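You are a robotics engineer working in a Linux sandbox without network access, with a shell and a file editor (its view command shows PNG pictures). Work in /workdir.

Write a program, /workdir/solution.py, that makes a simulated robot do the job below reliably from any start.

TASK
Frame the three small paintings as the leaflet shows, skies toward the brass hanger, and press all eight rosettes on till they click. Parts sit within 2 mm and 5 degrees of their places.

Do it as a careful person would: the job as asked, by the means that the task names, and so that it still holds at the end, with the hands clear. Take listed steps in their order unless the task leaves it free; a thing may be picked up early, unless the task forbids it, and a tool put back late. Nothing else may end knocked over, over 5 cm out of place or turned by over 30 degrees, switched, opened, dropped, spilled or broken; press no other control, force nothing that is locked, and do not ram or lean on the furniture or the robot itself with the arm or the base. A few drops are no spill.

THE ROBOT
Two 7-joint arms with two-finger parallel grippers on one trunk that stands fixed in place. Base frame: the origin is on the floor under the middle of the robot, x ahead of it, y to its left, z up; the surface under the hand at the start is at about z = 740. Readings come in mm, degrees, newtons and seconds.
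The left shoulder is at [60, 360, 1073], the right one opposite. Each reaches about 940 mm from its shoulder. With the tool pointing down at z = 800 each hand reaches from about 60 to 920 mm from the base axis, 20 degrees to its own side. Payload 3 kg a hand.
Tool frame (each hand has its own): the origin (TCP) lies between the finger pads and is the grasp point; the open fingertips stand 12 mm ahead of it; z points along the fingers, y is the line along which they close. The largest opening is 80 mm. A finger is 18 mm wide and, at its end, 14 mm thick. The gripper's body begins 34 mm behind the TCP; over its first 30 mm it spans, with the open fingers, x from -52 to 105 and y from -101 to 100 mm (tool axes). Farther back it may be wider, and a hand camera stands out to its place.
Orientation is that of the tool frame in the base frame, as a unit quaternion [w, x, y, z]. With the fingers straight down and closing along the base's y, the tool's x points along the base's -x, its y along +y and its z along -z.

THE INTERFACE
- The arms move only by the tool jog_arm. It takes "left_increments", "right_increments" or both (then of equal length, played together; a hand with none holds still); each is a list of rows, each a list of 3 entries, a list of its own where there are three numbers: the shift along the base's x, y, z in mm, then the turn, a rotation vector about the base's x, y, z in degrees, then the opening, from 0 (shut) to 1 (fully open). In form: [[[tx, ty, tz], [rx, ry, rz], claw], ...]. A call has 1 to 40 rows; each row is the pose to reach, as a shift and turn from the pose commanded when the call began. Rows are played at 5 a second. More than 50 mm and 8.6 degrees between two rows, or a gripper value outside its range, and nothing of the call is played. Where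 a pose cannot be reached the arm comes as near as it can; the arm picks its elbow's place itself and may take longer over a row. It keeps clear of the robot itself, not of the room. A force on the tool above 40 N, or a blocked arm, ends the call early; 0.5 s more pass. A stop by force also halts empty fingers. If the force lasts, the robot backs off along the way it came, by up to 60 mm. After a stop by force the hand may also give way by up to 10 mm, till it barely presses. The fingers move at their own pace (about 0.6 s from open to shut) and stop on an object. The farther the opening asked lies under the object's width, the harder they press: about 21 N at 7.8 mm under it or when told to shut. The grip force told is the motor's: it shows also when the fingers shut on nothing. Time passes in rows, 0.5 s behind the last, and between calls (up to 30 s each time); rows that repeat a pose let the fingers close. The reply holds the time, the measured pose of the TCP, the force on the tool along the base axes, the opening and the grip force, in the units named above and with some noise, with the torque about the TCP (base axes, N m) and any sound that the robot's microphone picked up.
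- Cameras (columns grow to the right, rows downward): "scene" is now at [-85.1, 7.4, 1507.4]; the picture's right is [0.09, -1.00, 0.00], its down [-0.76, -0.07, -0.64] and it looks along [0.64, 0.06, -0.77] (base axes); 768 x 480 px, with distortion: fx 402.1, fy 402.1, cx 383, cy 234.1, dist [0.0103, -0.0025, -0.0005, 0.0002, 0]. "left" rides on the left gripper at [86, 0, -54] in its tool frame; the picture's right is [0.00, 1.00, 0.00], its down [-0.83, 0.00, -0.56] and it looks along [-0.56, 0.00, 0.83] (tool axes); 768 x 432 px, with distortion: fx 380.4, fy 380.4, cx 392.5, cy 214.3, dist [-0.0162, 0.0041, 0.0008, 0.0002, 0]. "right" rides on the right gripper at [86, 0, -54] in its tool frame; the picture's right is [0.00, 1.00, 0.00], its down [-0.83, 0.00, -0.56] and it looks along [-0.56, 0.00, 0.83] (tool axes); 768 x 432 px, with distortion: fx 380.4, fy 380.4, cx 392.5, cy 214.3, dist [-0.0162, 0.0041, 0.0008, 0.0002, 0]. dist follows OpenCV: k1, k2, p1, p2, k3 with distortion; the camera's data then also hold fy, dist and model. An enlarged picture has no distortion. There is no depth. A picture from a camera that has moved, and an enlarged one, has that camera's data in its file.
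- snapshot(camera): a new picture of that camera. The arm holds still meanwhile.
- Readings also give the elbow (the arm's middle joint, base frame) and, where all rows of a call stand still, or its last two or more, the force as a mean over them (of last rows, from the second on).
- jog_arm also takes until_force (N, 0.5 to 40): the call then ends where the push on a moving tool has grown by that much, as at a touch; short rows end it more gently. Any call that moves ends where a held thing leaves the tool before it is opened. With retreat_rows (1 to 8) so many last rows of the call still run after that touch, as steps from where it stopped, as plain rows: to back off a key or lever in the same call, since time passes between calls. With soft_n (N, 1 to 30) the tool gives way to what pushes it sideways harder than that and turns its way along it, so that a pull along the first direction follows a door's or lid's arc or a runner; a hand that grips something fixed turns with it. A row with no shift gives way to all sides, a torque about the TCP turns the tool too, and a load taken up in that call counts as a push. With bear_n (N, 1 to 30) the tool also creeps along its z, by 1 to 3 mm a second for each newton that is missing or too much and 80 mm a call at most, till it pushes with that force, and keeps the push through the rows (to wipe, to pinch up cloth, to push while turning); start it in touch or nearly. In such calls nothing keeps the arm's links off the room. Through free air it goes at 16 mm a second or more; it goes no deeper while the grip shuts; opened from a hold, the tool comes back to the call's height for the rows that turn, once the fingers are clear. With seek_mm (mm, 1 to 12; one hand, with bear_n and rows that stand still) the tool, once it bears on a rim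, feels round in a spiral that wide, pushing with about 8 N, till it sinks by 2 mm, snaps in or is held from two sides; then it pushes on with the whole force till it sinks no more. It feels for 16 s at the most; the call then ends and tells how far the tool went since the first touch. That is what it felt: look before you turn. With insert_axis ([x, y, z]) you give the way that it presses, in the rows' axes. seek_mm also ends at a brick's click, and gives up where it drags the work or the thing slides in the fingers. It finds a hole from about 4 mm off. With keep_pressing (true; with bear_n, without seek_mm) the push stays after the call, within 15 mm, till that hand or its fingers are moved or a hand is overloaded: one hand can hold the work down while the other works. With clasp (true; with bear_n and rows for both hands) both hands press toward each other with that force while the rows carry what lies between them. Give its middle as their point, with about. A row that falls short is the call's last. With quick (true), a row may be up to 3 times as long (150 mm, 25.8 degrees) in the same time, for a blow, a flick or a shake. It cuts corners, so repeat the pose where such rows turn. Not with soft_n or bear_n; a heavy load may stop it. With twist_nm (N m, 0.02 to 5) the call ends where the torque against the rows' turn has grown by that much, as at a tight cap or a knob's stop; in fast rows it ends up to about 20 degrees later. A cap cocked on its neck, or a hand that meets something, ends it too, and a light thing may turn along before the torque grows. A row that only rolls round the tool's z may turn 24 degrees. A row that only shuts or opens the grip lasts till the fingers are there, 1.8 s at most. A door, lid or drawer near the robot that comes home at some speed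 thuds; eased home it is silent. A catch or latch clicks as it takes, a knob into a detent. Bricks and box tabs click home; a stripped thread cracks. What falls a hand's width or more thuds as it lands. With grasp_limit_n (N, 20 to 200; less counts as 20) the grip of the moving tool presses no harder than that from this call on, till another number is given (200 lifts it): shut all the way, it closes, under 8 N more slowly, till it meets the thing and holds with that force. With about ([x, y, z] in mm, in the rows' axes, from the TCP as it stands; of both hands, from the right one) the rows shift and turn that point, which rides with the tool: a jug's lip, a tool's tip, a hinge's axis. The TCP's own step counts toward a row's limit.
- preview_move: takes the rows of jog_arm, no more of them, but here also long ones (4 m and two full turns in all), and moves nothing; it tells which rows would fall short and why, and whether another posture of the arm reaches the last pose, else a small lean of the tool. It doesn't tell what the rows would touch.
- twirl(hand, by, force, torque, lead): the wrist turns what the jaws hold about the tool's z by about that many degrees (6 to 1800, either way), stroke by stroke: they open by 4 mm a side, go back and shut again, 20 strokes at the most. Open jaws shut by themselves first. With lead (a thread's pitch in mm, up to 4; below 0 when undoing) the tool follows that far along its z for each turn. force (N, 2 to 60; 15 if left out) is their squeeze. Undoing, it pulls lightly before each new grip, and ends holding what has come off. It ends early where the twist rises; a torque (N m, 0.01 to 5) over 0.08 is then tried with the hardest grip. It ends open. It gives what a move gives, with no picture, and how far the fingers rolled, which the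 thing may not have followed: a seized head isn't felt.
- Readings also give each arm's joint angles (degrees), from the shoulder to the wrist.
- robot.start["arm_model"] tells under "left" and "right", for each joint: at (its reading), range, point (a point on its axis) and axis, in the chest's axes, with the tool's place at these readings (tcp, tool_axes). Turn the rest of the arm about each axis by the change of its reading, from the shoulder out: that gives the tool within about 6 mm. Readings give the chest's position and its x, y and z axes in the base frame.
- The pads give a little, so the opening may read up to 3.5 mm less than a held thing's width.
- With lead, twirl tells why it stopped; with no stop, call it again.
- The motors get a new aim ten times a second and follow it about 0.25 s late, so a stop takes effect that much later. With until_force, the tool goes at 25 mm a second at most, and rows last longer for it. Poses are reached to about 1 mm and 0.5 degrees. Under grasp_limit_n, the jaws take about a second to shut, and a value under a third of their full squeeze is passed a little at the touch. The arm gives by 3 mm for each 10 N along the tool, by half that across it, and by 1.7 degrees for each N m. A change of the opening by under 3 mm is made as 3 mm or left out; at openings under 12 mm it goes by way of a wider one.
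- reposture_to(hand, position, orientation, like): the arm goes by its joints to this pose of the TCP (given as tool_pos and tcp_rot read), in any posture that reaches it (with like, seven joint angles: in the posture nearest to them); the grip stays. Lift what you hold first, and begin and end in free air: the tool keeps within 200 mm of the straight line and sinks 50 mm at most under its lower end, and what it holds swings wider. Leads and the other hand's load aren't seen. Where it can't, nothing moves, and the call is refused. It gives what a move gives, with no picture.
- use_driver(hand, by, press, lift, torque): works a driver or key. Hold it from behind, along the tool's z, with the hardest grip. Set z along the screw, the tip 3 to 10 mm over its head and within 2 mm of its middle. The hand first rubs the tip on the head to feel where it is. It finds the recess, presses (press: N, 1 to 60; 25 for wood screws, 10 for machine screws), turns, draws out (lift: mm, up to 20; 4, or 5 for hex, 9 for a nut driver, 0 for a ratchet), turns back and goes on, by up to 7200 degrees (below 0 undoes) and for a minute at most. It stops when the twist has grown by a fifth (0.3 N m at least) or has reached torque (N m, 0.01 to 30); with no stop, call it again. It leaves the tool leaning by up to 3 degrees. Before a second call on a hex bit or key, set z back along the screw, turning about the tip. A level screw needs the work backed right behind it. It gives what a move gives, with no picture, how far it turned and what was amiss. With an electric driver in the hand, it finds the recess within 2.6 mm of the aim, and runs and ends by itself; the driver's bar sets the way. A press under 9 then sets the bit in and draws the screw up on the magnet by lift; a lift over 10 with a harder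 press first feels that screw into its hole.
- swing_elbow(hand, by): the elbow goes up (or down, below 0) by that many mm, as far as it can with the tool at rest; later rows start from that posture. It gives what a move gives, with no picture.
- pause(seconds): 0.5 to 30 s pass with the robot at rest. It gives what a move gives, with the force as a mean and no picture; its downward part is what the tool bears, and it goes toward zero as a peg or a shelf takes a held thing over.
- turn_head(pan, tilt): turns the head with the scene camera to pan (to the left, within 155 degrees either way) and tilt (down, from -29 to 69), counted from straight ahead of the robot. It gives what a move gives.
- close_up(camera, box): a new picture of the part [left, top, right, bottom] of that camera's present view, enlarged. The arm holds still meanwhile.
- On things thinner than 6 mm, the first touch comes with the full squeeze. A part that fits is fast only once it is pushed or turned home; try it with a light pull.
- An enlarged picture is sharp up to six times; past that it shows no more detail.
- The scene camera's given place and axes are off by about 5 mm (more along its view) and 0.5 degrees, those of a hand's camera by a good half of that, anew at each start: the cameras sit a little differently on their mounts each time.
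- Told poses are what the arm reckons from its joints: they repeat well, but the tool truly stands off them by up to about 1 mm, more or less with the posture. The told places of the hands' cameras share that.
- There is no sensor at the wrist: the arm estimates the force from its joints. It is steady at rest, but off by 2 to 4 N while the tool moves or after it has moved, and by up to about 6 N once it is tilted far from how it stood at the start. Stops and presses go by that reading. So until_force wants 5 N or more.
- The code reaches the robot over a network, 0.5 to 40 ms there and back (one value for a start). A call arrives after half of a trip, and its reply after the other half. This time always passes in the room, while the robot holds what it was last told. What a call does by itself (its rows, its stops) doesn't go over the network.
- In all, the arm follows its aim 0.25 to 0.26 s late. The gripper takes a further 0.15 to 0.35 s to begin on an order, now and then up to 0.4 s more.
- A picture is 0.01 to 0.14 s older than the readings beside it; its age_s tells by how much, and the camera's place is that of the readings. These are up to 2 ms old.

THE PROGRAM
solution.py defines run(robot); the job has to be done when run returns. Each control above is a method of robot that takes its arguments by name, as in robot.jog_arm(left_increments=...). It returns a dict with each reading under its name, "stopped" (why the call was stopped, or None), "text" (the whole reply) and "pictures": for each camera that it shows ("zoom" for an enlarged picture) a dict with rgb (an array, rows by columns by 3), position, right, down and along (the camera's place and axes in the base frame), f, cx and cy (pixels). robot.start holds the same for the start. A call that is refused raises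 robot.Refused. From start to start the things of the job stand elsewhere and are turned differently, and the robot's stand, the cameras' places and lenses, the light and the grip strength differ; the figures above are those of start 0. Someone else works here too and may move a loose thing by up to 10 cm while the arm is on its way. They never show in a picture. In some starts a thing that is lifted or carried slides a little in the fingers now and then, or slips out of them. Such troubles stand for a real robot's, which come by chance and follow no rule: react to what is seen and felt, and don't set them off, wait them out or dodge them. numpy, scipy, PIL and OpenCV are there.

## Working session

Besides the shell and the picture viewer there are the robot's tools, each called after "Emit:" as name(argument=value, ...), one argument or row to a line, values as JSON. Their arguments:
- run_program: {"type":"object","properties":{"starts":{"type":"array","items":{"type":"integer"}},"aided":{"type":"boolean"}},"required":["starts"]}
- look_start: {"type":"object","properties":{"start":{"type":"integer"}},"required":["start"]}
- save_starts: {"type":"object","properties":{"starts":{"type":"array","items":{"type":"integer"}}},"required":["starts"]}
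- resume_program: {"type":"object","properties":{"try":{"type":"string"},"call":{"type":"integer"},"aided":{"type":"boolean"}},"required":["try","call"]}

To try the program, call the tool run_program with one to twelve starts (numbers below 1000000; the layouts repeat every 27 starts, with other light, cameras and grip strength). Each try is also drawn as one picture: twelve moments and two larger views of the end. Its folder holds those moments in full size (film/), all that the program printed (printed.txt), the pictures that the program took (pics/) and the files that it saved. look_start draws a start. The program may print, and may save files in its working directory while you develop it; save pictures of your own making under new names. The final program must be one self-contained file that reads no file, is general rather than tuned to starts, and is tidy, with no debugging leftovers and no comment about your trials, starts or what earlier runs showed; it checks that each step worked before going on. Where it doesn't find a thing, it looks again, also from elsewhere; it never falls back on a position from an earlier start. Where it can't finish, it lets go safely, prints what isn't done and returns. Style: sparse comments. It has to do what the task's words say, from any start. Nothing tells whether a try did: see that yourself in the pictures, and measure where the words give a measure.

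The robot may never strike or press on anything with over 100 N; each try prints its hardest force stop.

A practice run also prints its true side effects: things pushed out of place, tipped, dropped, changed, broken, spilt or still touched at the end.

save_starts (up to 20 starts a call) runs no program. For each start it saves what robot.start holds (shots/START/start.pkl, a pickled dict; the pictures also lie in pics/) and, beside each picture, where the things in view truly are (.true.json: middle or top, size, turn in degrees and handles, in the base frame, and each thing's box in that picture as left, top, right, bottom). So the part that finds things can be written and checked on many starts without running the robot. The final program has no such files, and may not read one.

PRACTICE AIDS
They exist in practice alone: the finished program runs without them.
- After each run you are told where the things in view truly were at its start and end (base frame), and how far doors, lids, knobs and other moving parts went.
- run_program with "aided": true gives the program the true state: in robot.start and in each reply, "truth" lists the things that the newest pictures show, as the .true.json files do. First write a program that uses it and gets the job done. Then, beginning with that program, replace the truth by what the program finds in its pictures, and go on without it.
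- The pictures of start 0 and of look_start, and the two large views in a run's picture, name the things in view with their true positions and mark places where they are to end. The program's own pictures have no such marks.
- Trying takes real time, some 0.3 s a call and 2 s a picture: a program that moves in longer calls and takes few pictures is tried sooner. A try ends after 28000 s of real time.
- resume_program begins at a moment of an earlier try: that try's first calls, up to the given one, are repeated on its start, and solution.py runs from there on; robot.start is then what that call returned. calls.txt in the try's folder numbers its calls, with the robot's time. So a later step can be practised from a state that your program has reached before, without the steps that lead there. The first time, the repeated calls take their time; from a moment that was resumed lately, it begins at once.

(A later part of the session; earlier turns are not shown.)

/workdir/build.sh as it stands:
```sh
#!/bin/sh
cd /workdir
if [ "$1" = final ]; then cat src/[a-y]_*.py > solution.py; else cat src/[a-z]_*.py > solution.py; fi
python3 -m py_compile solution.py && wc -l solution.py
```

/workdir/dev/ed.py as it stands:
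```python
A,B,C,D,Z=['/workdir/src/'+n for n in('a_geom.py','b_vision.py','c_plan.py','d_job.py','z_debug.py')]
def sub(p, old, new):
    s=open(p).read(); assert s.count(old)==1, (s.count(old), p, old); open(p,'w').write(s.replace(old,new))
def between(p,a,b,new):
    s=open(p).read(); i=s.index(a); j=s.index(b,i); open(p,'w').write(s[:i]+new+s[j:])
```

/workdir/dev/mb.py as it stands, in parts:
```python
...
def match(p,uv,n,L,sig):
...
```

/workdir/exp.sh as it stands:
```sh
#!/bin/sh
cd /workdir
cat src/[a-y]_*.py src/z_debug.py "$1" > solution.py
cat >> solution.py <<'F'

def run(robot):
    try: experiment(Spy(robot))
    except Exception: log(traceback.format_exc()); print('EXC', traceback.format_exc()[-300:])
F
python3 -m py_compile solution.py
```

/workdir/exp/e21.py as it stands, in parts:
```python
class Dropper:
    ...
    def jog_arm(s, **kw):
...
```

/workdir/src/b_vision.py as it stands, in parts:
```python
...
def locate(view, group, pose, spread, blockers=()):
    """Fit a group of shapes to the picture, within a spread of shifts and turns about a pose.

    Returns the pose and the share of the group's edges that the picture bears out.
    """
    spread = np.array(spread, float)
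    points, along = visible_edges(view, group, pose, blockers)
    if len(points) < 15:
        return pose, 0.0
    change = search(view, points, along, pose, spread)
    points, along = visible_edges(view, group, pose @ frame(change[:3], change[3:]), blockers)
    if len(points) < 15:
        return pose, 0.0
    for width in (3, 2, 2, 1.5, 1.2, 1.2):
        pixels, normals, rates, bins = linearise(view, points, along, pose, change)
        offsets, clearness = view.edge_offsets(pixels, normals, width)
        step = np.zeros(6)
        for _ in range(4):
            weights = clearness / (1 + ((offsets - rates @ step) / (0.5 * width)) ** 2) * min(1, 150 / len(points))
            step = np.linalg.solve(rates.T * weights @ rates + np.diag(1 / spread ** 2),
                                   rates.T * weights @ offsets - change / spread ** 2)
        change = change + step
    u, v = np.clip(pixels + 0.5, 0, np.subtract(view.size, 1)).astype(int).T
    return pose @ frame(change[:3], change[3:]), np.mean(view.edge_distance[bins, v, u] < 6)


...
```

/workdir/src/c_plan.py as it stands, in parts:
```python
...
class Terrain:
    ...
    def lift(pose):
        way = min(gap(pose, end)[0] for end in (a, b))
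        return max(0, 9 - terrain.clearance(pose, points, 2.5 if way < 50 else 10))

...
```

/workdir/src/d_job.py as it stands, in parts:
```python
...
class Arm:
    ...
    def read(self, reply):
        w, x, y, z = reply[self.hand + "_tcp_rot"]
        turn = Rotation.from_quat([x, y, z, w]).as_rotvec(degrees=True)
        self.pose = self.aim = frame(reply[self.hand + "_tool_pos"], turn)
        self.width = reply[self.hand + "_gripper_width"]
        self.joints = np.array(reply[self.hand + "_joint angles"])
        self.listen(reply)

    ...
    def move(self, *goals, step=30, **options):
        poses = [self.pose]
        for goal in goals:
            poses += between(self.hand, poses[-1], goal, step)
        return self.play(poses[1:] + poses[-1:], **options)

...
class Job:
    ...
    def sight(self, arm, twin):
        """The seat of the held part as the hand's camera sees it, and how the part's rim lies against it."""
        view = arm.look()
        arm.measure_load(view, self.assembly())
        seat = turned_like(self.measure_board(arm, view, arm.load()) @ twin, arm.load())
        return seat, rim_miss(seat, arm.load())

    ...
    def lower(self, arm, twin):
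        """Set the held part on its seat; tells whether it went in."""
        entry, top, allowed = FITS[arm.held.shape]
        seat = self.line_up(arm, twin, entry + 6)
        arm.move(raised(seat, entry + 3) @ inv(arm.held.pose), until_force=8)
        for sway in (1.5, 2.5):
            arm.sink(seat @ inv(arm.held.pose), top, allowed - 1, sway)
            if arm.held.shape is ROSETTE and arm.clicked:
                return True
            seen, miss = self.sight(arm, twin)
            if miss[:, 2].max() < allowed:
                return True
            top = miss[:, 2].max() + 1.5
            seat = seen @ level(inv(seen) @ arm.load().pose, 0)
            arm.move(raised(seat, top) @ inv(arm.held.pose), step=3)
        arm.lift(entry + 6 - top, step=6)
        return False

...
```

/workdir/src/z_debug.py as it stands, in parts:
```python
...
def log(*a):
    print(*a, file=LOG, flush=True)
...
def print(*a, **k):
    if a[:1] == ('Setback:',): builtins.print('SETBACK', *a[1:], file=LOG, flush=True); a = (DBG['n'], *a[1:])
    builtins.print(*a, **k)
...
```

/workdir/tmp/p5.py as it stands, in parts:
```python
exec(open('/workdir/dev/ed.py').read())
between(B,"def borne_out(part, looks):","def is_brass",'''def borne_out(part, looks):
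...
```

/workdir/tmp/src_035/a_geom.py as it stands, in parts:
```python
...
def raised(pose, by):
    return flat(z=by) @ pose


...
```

Emit:
resume_program(
  try="036_start58",
  call=123,
  aided=true,
)

```text
start 58: the program ran to its end; ended at 198 s after 0 calls; force stops 0; side effects: fr hill is still touched; picture: runs/038_start58/film.png
truly, at the start (base frame, mm): small hill painting middle [855.0, -315.0, 744.0], turned 170.0 degrees; small field painting middle [468.0, -70.0, 744.0], turned 52.0 degrees; small moor painting middle [727.0, -463.0, 744.0], turned -122.0 degrees; long frame rail middle [442.0, 258.0, 749.0], turned -95.0 degrees; long frame rail middle [622.0, 369.0, 749.0], turned -85.0 degrees; short frame rail middle [538.0, 373.0, 749.0], turned -108.0 degrees; short frame rail middle [860.0, 523.0, 749.0], turned 10.0 degrees; short frame rail middle [773.0, 301.0, 749.0], turned -4.0 degrees; short frame rail middle [871.0, 411.0, 749.0], turned -10.0 degrees; brass rosette middle [780.0, 91.0, 747.0], turned 171.0 degrees; brass rosette middle [542.0, -218.0, 747.0], turned 176.0 degrees; brass rosette middle [571.0, -257.0, 747.0], turned 23.0 degrees; brass rosette middle [402.0, -287.0, 747.0], turned -29.0 degrees; brass rosette middle [614.0, -279.0, 747.0], turned -55.0 degrees; brass rosette middle [570.0, -145.0, 747.0], turned -143.0 degrees; brass rosette middle [594.0, -373.0, 747.0], turned -135.0 degrees
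truly, at the end (base frame, mm): small hill painting middle [663.0, 105.0, 760.0], turned -89.0 degrees; small field painting middle [660.0, 30.0, 750.0], turned -90.0 degrees; small moor painting middle [660.0, -46.0, 750.0], turned -90.0 degrees; long frame rail middle [442.0, 258.0, 749.0], turned -95.0 degrees; long frame rail middle [622.0, 369.0, 749.0], turned -85.0 degrees; short frame rail middle [538.0, 373.0, 749.0], turned -108.0 degrees; short frame rail middle [860.0, 523.0, 749.0], turned 10.0 degrees; short frame rail middle [773.0, 301.0, 749.0], turned -4.0 degrees; short frame rail middle [871.0, 411.0, 749.0], turned -10.0 degrees; brass rosette middle [780.0, 91.0, 747.0], turned 171.0 degrees; brass rosette middle [542.0, -218.0, 747.0], turned 176.0 degrees; brass rosette middle [402.0, -287.0, 747.0], turned -29.0 degrees; brass rosette middle [570.0, -145.0, 747.0], turned -143.0 degrees; brass rosette middle [728.0, -205.0, 747.0], turned 156.0 degrees; frame back board middle [675.0, 30.0, 757.0], turned -90.0 degrees; leaflet middle [960.0, 28.0, 873.0], turned -91.0 degrees
time: 197.9
left_tool_pos: [349.9, 650.0, 1000.0]
left_tcp_rot: [0.001, -0.002, 1.0, -0.001]
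left_force: [-1.0, -1.3, -0.6]
left_moment: [0.08, -0.26, 0.0]
left_gripper_width: 80.0
left_finger_force: 0.0
left_joint angles: [-12.8, -21.4, -32.4, 149.3, -14.6, 50.0, -33.7]
left_elbow: [1.0, 392.1, 1393.1]
right_tool_pos: [681.0, 105.1, 772.7]
right_tcp_rot: [0.007, 1.0, 0.003, 0.015]
right_force: [0.9, 0.9, -1.7]
right_moment: [0.07, 0.05, -0.08]
right_gripper_width: 56.8
right_finger_force: 32.9
right_joint angles: [27.1, 67.1, 17.2, 58.5, -21.1, 56.2, -134.6]
right_elbow: [334.9, -191.8, 1123.1]
right joints allow a turn about the tool's z of: [270.0, -80.0]
chest position: [-0.1, -0.0, 1073.0]
chest axes: [[1.0, 0.0, 0.0], [0.0, 1.0, 0.0], [0.0, 0.0, 1.0]]
head pan, tilt: [6.5, 47.5]
EXC   ~~~~~~~~~~^^^^^^^^^^^^
  File "solution.py", line 1881, in experiment
    print([(j['range']) for j in robot.start['arm_model']['right']['joints']] if 'arm_model' in robot.start else list(robot.start))
                                 ~~~~~~~~~~~~~~~~~~~~~~~~~~~~~~~~~^^^^^^^^^^
KeyError: 'joints'
```

```bash
cd /workdir && cat > exp/e30.py <<'EOF'
def experiment(robot):
    print(robot.start['arm_model']['right']['range'])
    def show(r): print(r['right_tool_pos'], r['right_tcp_rot'], r['right_joint angles'], r['right_elbow'], r['right_force'], r['stopped'], [l for l in r['text'].split('\n') if not l.startswith(('left', 'right', 'chest', 'head', 'time'))])
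    for d in ([0,0,0],[-3,0,0],[0,0,10]):
        print(d, robot.r.preview_move(right_increments=[[d,[0,0,0],0]])['text'][:300])
    for d in ([0,0,0],[-3,0,0],[0,0,5]):
        show(robot.jog_arm(right_increments=[[d,[0,0,0],0]]*3, until_force=8))
    for d in ([0,0,0],[-3,0,0]):
        show(robot.jog_arm(right_increments=[[d,[0,0,0],0]]*3))
EOF
./exp.sh exp/e30.py
```

```text
(no output)
```

Emit:
resume_program(
  try="036_start58",
  call=123,
  aided=true,
)

```text
start 58: the program ran to its end; ended at 204 s after 8 calls; force stops 0; side effects: fr hill is still touched; picture: runs/039_start58/film.png
truly, at the start (base frame, mm): small hill painting middle [855.0, -315.0, 744.0], turned 170.0 degrees; small field painting middle [468.0, -70.0, 744.0], turned 52.0 degrees; small moor painting middle [727.0, -463.0, 744.0], turned -122.0 degrees; long frame rail middle [442.0, 258.0, 749.0], turned -95.0 degrees; long frame rail middle [622.0, 369.0, 749.0], turned -85.0 degrees; short frame rail middle [538.0, 373.0, 749.0], turned -108.0 degrees; short frame rail middle [860.0, 523.0, 749.0], turned 10.0 degrees; short frame rail middle [773.0, 301.0, 749.0], turned -4.0 degrees; short frame rail middle [871.0, 411.0, 749.0], turned -10.0 degrees; brass rosette middle [780.0, 91.0, 747.0], turned 171.0 degrees; brass rosette middle [542.0, -218.0, 747.0], turned 176.0 degrees; brass rosette middle [571.0, -257.0, 747.0], turned 23.0 degrees; brass rosette middle [402.0, -287.0, 747.0], turned -29.0 degrees; brass rosette middle [614.0, -279.0, 747.0], turned -55.0 degrees; brass rosette middle [570.0, -145.0, 747.0], turned -143.0 degrees; brass rosette middle [594.0, -373.0, 747.0], turned -135.0 degrees
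truly, at the end (base frame, mm): small hill painting middle [656.0, 105.0, 765.0], turned -89.0 degrees; small field painting middle [660.0, 30.0, 750.0], turned -90.0 degrees; small moor painting middle [660.0, -46.0, 750.0], turned -90.0 degrees; long frame rail middle [442.0, 258.0, 749.0], turned -95.0 degrees; long frame rail middle [622.0, 369.0, 749.0], turned -85.0 degrees; short frame rail middle [538.0, 373.0, 749.0], turned -108.0 degrees; short frame rail middle [860.0, 523.0, 749.0], turned 10.0 degrees; short frame rail middle [773.0, 301.0, 749.0], turned -4.0 degrees; short frame rail middle [871.0, 411.0, 749.0], turned -10.0 degrees; brass rosette middle [780.0, 91.0, 747.0], turned 171.0 degrees; brass rosette middle [542.0, -218.0, 747.0], turned 176.0 degrees; brass rosette middle [571.0, -257.0, 747.0], turned 23.0 degrees; brass rosette middle [402.0, -287.0, 747.0], turned -29.0 degrees; brass rosette middle [570.0, -145.0, 747.0], turned -143.0 degrees; brass rosette middle [594.0, -373.0, 747.0], turned -135.0 degrees; frame back board middle [675.0, 30.0, 757.0], turned -90.0 degrees
[[-164.0, 164.0], [-99.0, 99.0], [-164.0, 164.0], [6.0, 174.0], [-164.0, 164.0], [-33.0, 179.0], [-209.0, 119.0]]
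[0, 0, 0] every row is in reach
[-3, 0, 0] every row is in reach
[0, 0, 10] every row is in reach
[681.0, 105.1, 772.7] [0.007, 1.0, 0.003, 0.015] [27.1, 67.1, 17.2, 58.5, -21.1, 56.2, -134.6] [334.9, -191.8, 1123.1] [0.9, 0.9, -1.7] None []
[677.7, 105.9, 772.6] [0.007, 1.0, 0.003, 0.015] [27.1, 66.5, 17.2, 59.6, -21.2, 55.7, -134.2] [335.2, -192.0, 1127.1] [0.1, 0.4, -1.9] None []
[677.7, 106.1, 777.7] [0.007, 1.0, 0.003, 0.015] [27.0, 65.9, 17.3, 60.0, -21.2, 56.0, -134.2] [334.9, -193.0, 1129.9] [-0.5, 0.8, -1.6] None []
[677.7, 106.0, 777.6] [0.007, 1.0, 0.003, 0.015] [27.0, 65.9, 17.3, 60.0, -21.2, 55.9, -134.2] [334.9, -193.0, 1129.9] [-0.5, 0.7, -1.7] None []
[674.2, 105.5, 777.3] [0.007, 1.0, 0.003, 0.015] [26.8, 65.1, 17.4, 61.6, -21.3, 55.2, -133.8] [333.9, -194.0, 1134.9] [0.6, 0.4, -1.1] None []
```

```bash
cd /workdir && cat > dev/x2.py <<'EOF'
import glob,re,numpy as np,collections
np.set_printoptions(precision=2,suppress=True,linewidth=200)
runs=collections.Counter(); acc=collections.defaultdict(list); err=[]
for f in sorted(sum([glob.glob(f'/workdir/runs/{p}_*/log.txt') for p in ('028','029','030','035','037')],[])):
    L=open(f).read().split('\n'); kind=None; seq=[]; pos={}
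    def flush():
        if not seq: return
        hi=[s for s in seq if s[0][2]>6.5]
        runs[len(hi)]+=1
        if len(hi)>=4: print(f.split('/')[-2],kind,[(round(s[1],1),round(s[0][2],1)) for s in seq])
        acc[kind].append((seq[-1][1],seq[-1][2]))
    for i,l in enumerate(L):
        m=re.match(r'approach FIT (\w+ \w+)',l)
        if m: flush(); seq=[]; kind=m[1].replace(' at','').split()[-1] if 'painting' in m[1] else m[1]
        m=re.match(r'sight \[([^\]]*)\] xy ([\d.]+) top ([-\d.]+)',l)
        if m: seq.append((np.fromstring(m[1],sep=' '),float(m[2]),float(m[3])))
        m=re.match(r'  #(\d+) (\w+) (\w) n(\d+) (\[[^\]]*\]|0) (.*?)-> \[([^\]]*)\]',l)
        if m:
            p=np.fromstring(m[7],sep=',')
            if m[2]=='jog_' and m[3] in pos and not m[6].strip() and 'stopped' not in l and int(m[4])>3:
                e=p-pos[m[3]]-np.fromstring(m[5][1:-1],sep=' '); err.append(np.linalg.norm(e))
            pos[m[3]]=p
    flush()
print(runs)
for k,v in acc.items(): print(k,len(v),np.percentile(v,[50,90,99,100],axis=0).T)
print('plain end error',np.percentile(err,[50,90,99,99.9,100]))
EOF
python3 dev/x2.py
```

```text
028_start19 long rail [(3.4, np.float64(31.5)), (1.6, np.float64(31.5)), (1.5, np.float64(32.4)), (1.6, np.float64(32.3)), (2.1, np.float64(23.8)), (0.7, np.float64(0.6))]
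028_start20 long rail [(1.6, np.float64(32.2)), (1.0, np.float64(32.3)), (1.1, np.float64(32.3)), (1.2, np.float64(32.3)), (1.3, np.float64(-0.5))]
028_start20 short rail [(1.6, np.float64(24.4)), (1.1, np.float64(24.6)), (1.1, np.float64(24.7)), (1.1, np.float64(24.7)), (0.6, np.float64(0.5))]
028_start21 long rail [(2.2, np.float64(31.8)), (1.3, np.float64(31.0)), (1.1, np.float64(31.7)), (1.7, np.float64(31.3)), (0.8, np.float64(-0.3))]
028_start21 rosette at [(3.4, np.float64(12.8)), (1.2, np.float64(13.2)), (1.1, np.float64(13.2)), (1.1, np.float64(13.2)), (0.2, np.float64(1.4))]
028_start23 painting [(3.0, np.float64(9.4)), (1.4, np.float64(9.0)), (1.4, np.float64(9.0)), (1.4, np.float64(9.0)), (1.4, np.float64(-0.2))]
028_start23 long rail [(1.6, np.float64(32.1)), (1.1, np.float64(31.8)), (1.0, np.float64(31.7)), (1.2, np.float64(31.8)), (1.5, np.float64(-0.4))]
028_start23 short rail [(1.5, np.float64(23.9)), (1.1, np.float64(23.4)), (1.1, np.float64(23.6)), (1.0, np.float64(23.7)), (0.5, np.float64(5.5)), (0.7, np.float64(0.2))]
028_start24 painting [(1.8, np.float64(8.5)), (1.1, np.float64(9.7)), (1.1, np.float64(9.5)), (1.1, np.float64(9.6)), (2.2, np.float64(2.5)), (2.5, np.float64(1.9)), (0.6, np.float64(9.1)), (0.5, np.float64(-0.0))]
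028_start24 long rail [(1.6, np.float64(31.6)), (1.8, np.float64(31.6)), (1.6, np.float64(31.6)), (1.8, np.float64(31.6)), (0.9, np.float64(-0.2))]
028_start24 short rail [(1.1, np.float64(23.4)), (1.0, np.float64(23.6)), (1.0, np.float64(23.5)), (1.0, np.float64(23.5)), (0.3, np.float64(5.9)), (0.4, np.float64(-0.1))]
028_start24 rosette at [(0.8, np.float64(13.6)), (2.3, np.float64(7.7)), (2.9, np.float64(7.6)), (1.1, np.float64(13.1)), (1.1, np.float64(13.1)), (1.1, np.float64(13.1)), (1.2, np.float64(13.2)), (0.9, np.float64(2.1))]
029_start27 painting [(2.7, np.float64(9.2)), (1.6, np.float64(9.2)), (1.0, np.float64(9.1)), (1.1, np.float64(9.2)), (0.9, np.float64(-0.3))]
029_start27 long rail [(1.8, np.float64(31.6)), (1.3, np.float64(31.6)), (1.2, np.float64(31.3)), (1.1, np.float64(31.3)), (0.4, np.float64(0.7))]
029_start28 painting [(3.2, np.float64(8.1)), (1.3, np.float64(9.0)), (1.1, np.float64(9.0)), (1.1, np.float64(9.0)), (1.5, np.float64(-0.2))]
029_start28 short rail [(2.6, np.float64(23.6)), (1.2, np.float64(24.2)), (1.2, np.float64(24.3)), (1.2, np.float64(24.3)), (0.4, np.float64(-0.1))]
029_start29 painting [(1.1, np.float64(8.1)), (1.3, np.float64(9.1)), (1.5, np.float64(9.3)), (1.0, np.float64(9.9)), (0.5, np.float64(0.3))]
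029_start29 long rail [(1.7, np.float64(30.9)), (1.1, np.float64(31.5)), (1.1, np.float64(31.8)), (1.0, np.float64(31.8)), (1.1, np.float64(-0.1))]
029_start40 long rail [(1.5, np.float64(32.0)), (1.6, np.float64(32.0)), (1.6, np.float64(32.1)), (1.6, np.float64(32.0)), (0.6, np.float64(-0.2))]
029_start49 painting [(1.3, np.float64(8.9)), (1.2, np.float64(8.9)), (1.0, np.float64(8.6)), (1.1, np.float64(9.6)), (0.6, np.float64(-0.1))]
030_start32 long rail [(1.6, np.float64(31.9)), (1.1, np.float64(31.6)), (1.2, np.float64(31.7)), (1.2, np.float64(31.7)), (0.5, np.float64(0.1))]
030_start33 short rail [(1.1, np.float64(23.0)), (1.1, np.float64(23.2)), (1.1, np.float64(23.3)), (1.0, np.float64(23.0)), (0.8, np.float64(-0.3))]
030_start33 rosette at [(0.3, np.float64(13.0)), (1.5, np.float64(7.4)), (3.0, np.float64(7.2)), (0.3, np.float64(13.1)), (0.5, np.float64(2.0))]
030_start34 painting [(1.3, np.float64(8.7)), (1.4, np.float64(8.7)), (1.3, np.float64(8.8)), (1.4, np.float64(8.8)), (0.7, np.float64(-0.3))]
030_start34 long rail [(1.0, np.float64(31.3)), (1.0, np.float64(31.5)), (1.1, np.float64(31.6)), (1.1, np.float64(31.6)), (0.8, np.float64(-0.3))]
030_start35 painting [(3.2, np.float64(10.4)), (1.1, np.float64(9.0)), (1.2, np.float64(8.8)), (1.0, np.float64(9.1)), (0.8, np.float64(0.7))]
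030_start35 long rail [(1.8, np.float64(31.8)), (1.0, np.float64(32.2)), (1.0, np.float64(32.2)), (1.2, np.float64(32.0)), (0.6, np.float64(4.5)), (1.0, np.float64(0.0))]
030_start35 short rail [(1.7, np.float64(24.0)), (0.6, np.float64(23.6)), (2.4, np.float64(6.3)), (1.1, np.float64(8.4)), (0.7, np.float64(23.3)), (1.3, np.float64(0.1))]
030_start37 long rail [(1.1, np.float64(31.4)), (1.3, np.float64(31.4)), (1.4, np.float64(31.2)), (1.3, np.float64(31.4)), (0.6, np.float64(0.5))]
030_start37 long rail [(1.2, np.float64(31.8)), (1.2, np.float64(31.6)), (1.4, np.float64(31.7)), (1.4, np.float64(31.7)), (0.9, np.float64(22.8)), (0.5, np.float64(0.2))]
030_start37 short rail [(1.5, np.float64(23.6)), (1.2, np.float64(23.3)), (1.3, np.float64(23.6)), (1.3, np.float64(23.5)), (0.5, np.float64(-0.1))]
030_start38 painting [(2.0, np.float64(8.4)), (1.4, np.float64(8.6)), (1.3, np.float64(8.6)), (1.5, np.float64(8.4)), (0.8, np.float64(1.7)), (2.2, np.float64(1.9)), (0.6, np.float64(9.1)), (0.8, np.float64(1.2))]
030_start38 short rail [(1.0, np.float64(24.5)), (1.0, np.float64(24.4)), (1.1, np.float64(24.5)), (1.1, np.float64(24.5)), (0.4, np.float64(-0.1))]
035_start41 painting [(1.5, np.float64(9.1)), (1.5, np.float64(8.7)), (1.3, np.float64(9.8)), (1.3, np.float64(9.7)), (0.7, np.float64(0.2))]
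035_start41 long rail [(3.4, np.float64(31.2)), (1.3, np.float64(32.2)), (1.6, np.float64(32.1)), (1.5, np.float64(32.1)), (0.8, np.float64(1.1))]
035_start42 short rail [(2.0, np.float64(21.4)), (1.3, np.float64(24.9)), (1.3, np.float64(24.6)), (1.3, np.float64(24.6)), (0.6, np.float64(-0.4))]
035_start45 short rail [(1.4, np.float64(22.4)), (1.2, np.float64(23.2)), (1.2, np.float64(23.3)), (1.2, np.float64(23.3)), (0.2, np.float64(-0.3))]
035_start46 painting [(1.3, np.float64(8.8)), (1.6, np.float64(8.7)), (1.5, np.float64(8.8)), (1.5, np.float64(8.8)), (1.0, np.float64(-0.2))]
035_start46 short rail [(1.1, np.float64(22.8)), (1.2, np.float64(23.7)), (1.3, np.float64(23.6)), (1.3, np.float64(23.7)), (0.7, np.float64(-0.2))]
035_start46 short rail [(1.5, np.float64(24.3)), (1.4, np.float64(24.3)), (1.5, np.float64(24.3)), (1.5, np.float64(24.3)), (0.4, np.float64(-0.1))]
035_start47 short rail [(1.1, np.float64(22.5)), (1.3, np.float64(23.9)), (1.2, np.float64(23.7)), (1.0, np.float64(24.2)), (0.6, np.float64(0.1))]
035_start48 painting [(1.2, np.float64(9.8)), (1.1, np.float64(8.4)), (1.1, np.float64(8.5)), (1.1, np.float64(8.6)), (0.6, np.float64(-0.1))]
035_start48 painting [(1.7, np.float64(6.6)), (3.3, np.float64(11.8)), (1.2, np.float64(8.2)), (0.7, np.float64(8.6)), (0.7, np.float64(-0.0))]
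035_start48 long rail [(1.5, np.float64(32.1)), (1.7, np.float64(32.1)), (1.6, np.float64(32.1)), (1.7, np.float64(32.1)), (0.8, np.float64(-0.4))]
037_start57 painting [(1.2, np.float64(9.3)), (1.0, np.float64(9.0)), (1.2, np.float64(8.8)), (1.2, np.float64(8.9)), (0.4, np.float64(0.1))]
037_start57 short rail [(1.1, np.float64(23.8)), (1.1, np.float64(23.7)), (1.1, np.float64(23.8)), (1.0, np.float64(23.8)), (0.2, np.float64(8.8)), (0.1, np.float64(8.3)), (0.7, np.float64(23.7)), (0.3, np.float64(0.1))]
037_start61 painting [(1.5, np.float64(9.2)), (1.3, np.float64(9.2)), (1.1, np.float64(9.3)), (1.1, np.float64(9.3)), (0.8, np.float64(-0.4))]
037_start61 long rail [(1.3, np.float64(29.7)), (1.6, np.float64(31.9)), (1.5, np.float64(31.9)), (1.5, np.float64(31.9)), (0.8, np.float64(-0.2))]
037_start61 rosette at [(1.1, np.float64(12.3)), (1.0, np.float64(13.3)), (1.1, np.float64(13.3)), (0.1, np.float64(13.3)), (0.0, np.float64(1.7))]
Counter({1: 252, 2: 236, 4: 43, 3: 27, 5: 4, 7: 2})
painting 102 [[0.59 1.01 1.63 2.98]
 [0.12 1.04 1.79 9.1 ]]
long rail 66 [[0.65 1.34 2.12 2.54]
 [0.45 1.33 2.11 2.17]]
short rail 132 [[ 0.44  0.66  1.27  2.49]
 [-0.01  0.34  0.83  0.9 ]]
rosette at 264 [[ 0.34  0.66  1.16  2.25]
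 [ 1.83  2.32 13.82 14.07]]
plain end error [  0.65   1.05   1.41   1.88 107.05]
```

```bash
cd /workdir && python3 - <<'EOF'
exec(open('/workdir/dev/ed.py').read())
sub(D, '''        for _ in range(4):
            if arm.move(raised(seat, height) @ inv(arm.held.pose), until_force=8):
                arm.lift(10)
            seat, miss = self.sight(arm, twin)
            if norm(miss[:, :2], axis=1).max() < 1 and np.ptp(miss[:, 2]) < 2:
                break
''', '''        for attempt in range(5):
            if arm.move(raised(seat, height) @ inv(arm.held.pose), until_force=8):
                arm.lift(10)
            seat, miss = self.sight(arm, twin)
            if norm(miss[:, :2], axis=1).max() < 1 and np.ptp(miss[:, 2]) < 2:
                break
            if attempt:     # make up for what the arm stands off its aim
                arm.aim = arm.pose
''')
sub(D, "            if miss[:, 2].max() < allowed:\n", "            if miss[:, 2].max() < allowed and norm(miss, axis=1).max() < allowed + 1:\n")
EOF
python3 - <<'EOF'
L=[l.split() for l in open('/workdir/runs/036_start57/calls.txt') if l[0].isdigit()]
out=[];t0=0
for n,t,_,name in L:
    t=float(t)
    if int(n)>335: out.append((f'\n{n}:' if name=='close_up' and prev=='close_up' else '')+({'jog_arm':'%.1f'%(t-t0),'snapshot':'S','close_up':'Z','reposture_to':'R'}.get(name,name)))
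    t0=t;prev=name
print(' '.join(out))
EOF
grep -B4 -A4 "force" runs/030_start34/log.txt | grep -A3 -B3 "stopped.*N" | cut -c1-330 | head -20
```

```text
S 2.9 1.1 S 2.3 1.3 1.3 S Z 3.8 1.1 S Z 2.0 1.7 S Z 1.5 1.5 2.3 1.4 S Z 2.1 1.7 1.3 1.7 1.3 6.8 2.9 Z 
367:Z 10.8 4.0 S 3.0 1.1 S 2.3 1.3 2.3 S Z 4.4 1.1 S Z 1.4 1.7 1.4 S Z 2.5 1.7 1.3 1.7 1.3 6.6 1.3 Z 
396:Z 10.1 2.5 S 2.8 2.2 S 2.3 1.3 1.3 S Z 3.8 1.1 S Z 1.6 1.7 S Z 2.4 1.7 1.7 1.7 1.3 6.6 3.5 Z 
424:Z 8.5 S 3.3 1.1 S 2.4 1.3 1.4 S Z 3.6 1.1 S Z 1.5 2.0 S Z 1.5 1.2 3.3 1.6 S Z 2.3 1.5 1.4 1.5 1.3 6.9 2.3 R Z 
458:Z 8.1 1.5 S 2.7 1.1 S 2.4 1.3 1.4 S Z 2.6 1.1 S Z 1.5 1.5 S Z 1.5 1.1 3.3 1.7 S Z 2.2 2.1 1.3 1.8 1.3 6.8 2.7 Z 
492:Z 7.9 2.7 S 3.7 1.1 S 2.2 1.3 1.3 S Z 2.6 1.1 S Z 1.5 1.6 S Z 1.5 1.0 2.7 1.3 S Z 3.3 1.3 1.3 1.7 1.3 6.6 1.5 Z 
526:Z 6.9 1.9 S 2.5 1.1 S 2.1 1.3 1.3 S Z 5.0 1.1 S Z 1.5 1.5 S Z 1.5 1.1 2.5 1.3 S Z 2.2 2.6 1.3 2.1 1.3 6.6 3.2 R Z 
561:Z 6.6 2.7 S 3.0 1.1 S 2.2 1.4 1.2 S Z 6.0 2.0 1.9 1.1 1.3 1.8 1.3 6.9 2.7 R Z 
584:Z 7.0 1.9 S 2.9 1.1 S 2.3 1.3 1.3 S Z 3.1 1.1 S Z 1.5 S Z 1.4 S Z 1.5 S Z 1.5 1.7 1.1 S Z 3.2 1.3 1.4 1.7 1.3 6.6 1.9
measure_load tool in part [  3.53  -0.31  16.33  -0.1  -19.06   0.95] tip 1 (1.0s)
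    fit212 measure_board board q 0.78 d [-0.56  0.14  0.98  0.07  0.23  0.05] at [659.21 180.03 740.98   0.35] 
sight [-0.84  0.45  1.87 -0.41  0.4  -0.  ] xy 0.95 top 1.99 (2.0s)
  #542 jog_ r n9 [0.04 0.39 2.82] {'until_force': 28} -> [713.5, 68.1, 781.5] w 18.7 F [-3.9, -0.4, 3.6] t 828.5 stopped in row 7 (right hand): the force on the tool passed its limit at 40 N (the readings are from after the stop); the commanded pose is now the measured one heard: snap
  #543 jog_ r n3 [0. 0. 0.]  -> [713.5, 68.1, 781.6] w 23.5 F [-1.2, 1.2, 0.7] t 830.1 
  #544 jog_ r n3 [ 0.  0. 45.]  -> [714.1, 67.8, 826.1] w 23.5 F [-0.2, 0.8, -0.1] t 831.2 
  #545 jog_ r n3 [0. 0. 0.]  -> [714.1, 67.8, 826.2] w 0.0 F [0.0, 0.7, 0.0] t 832.7 
```

```bash
cd /workdir && ./build.sh && (nohup sh -c 'for i in $(seq 1 400); do ps -eo rss --sort=-rss | sed -n 2,3p | tr "\n" " "; free -m | sed -n 2p; sleep 10; done' > tmp/memlog.txt 2>&1 &)
```

```text
1880 solution.py
```

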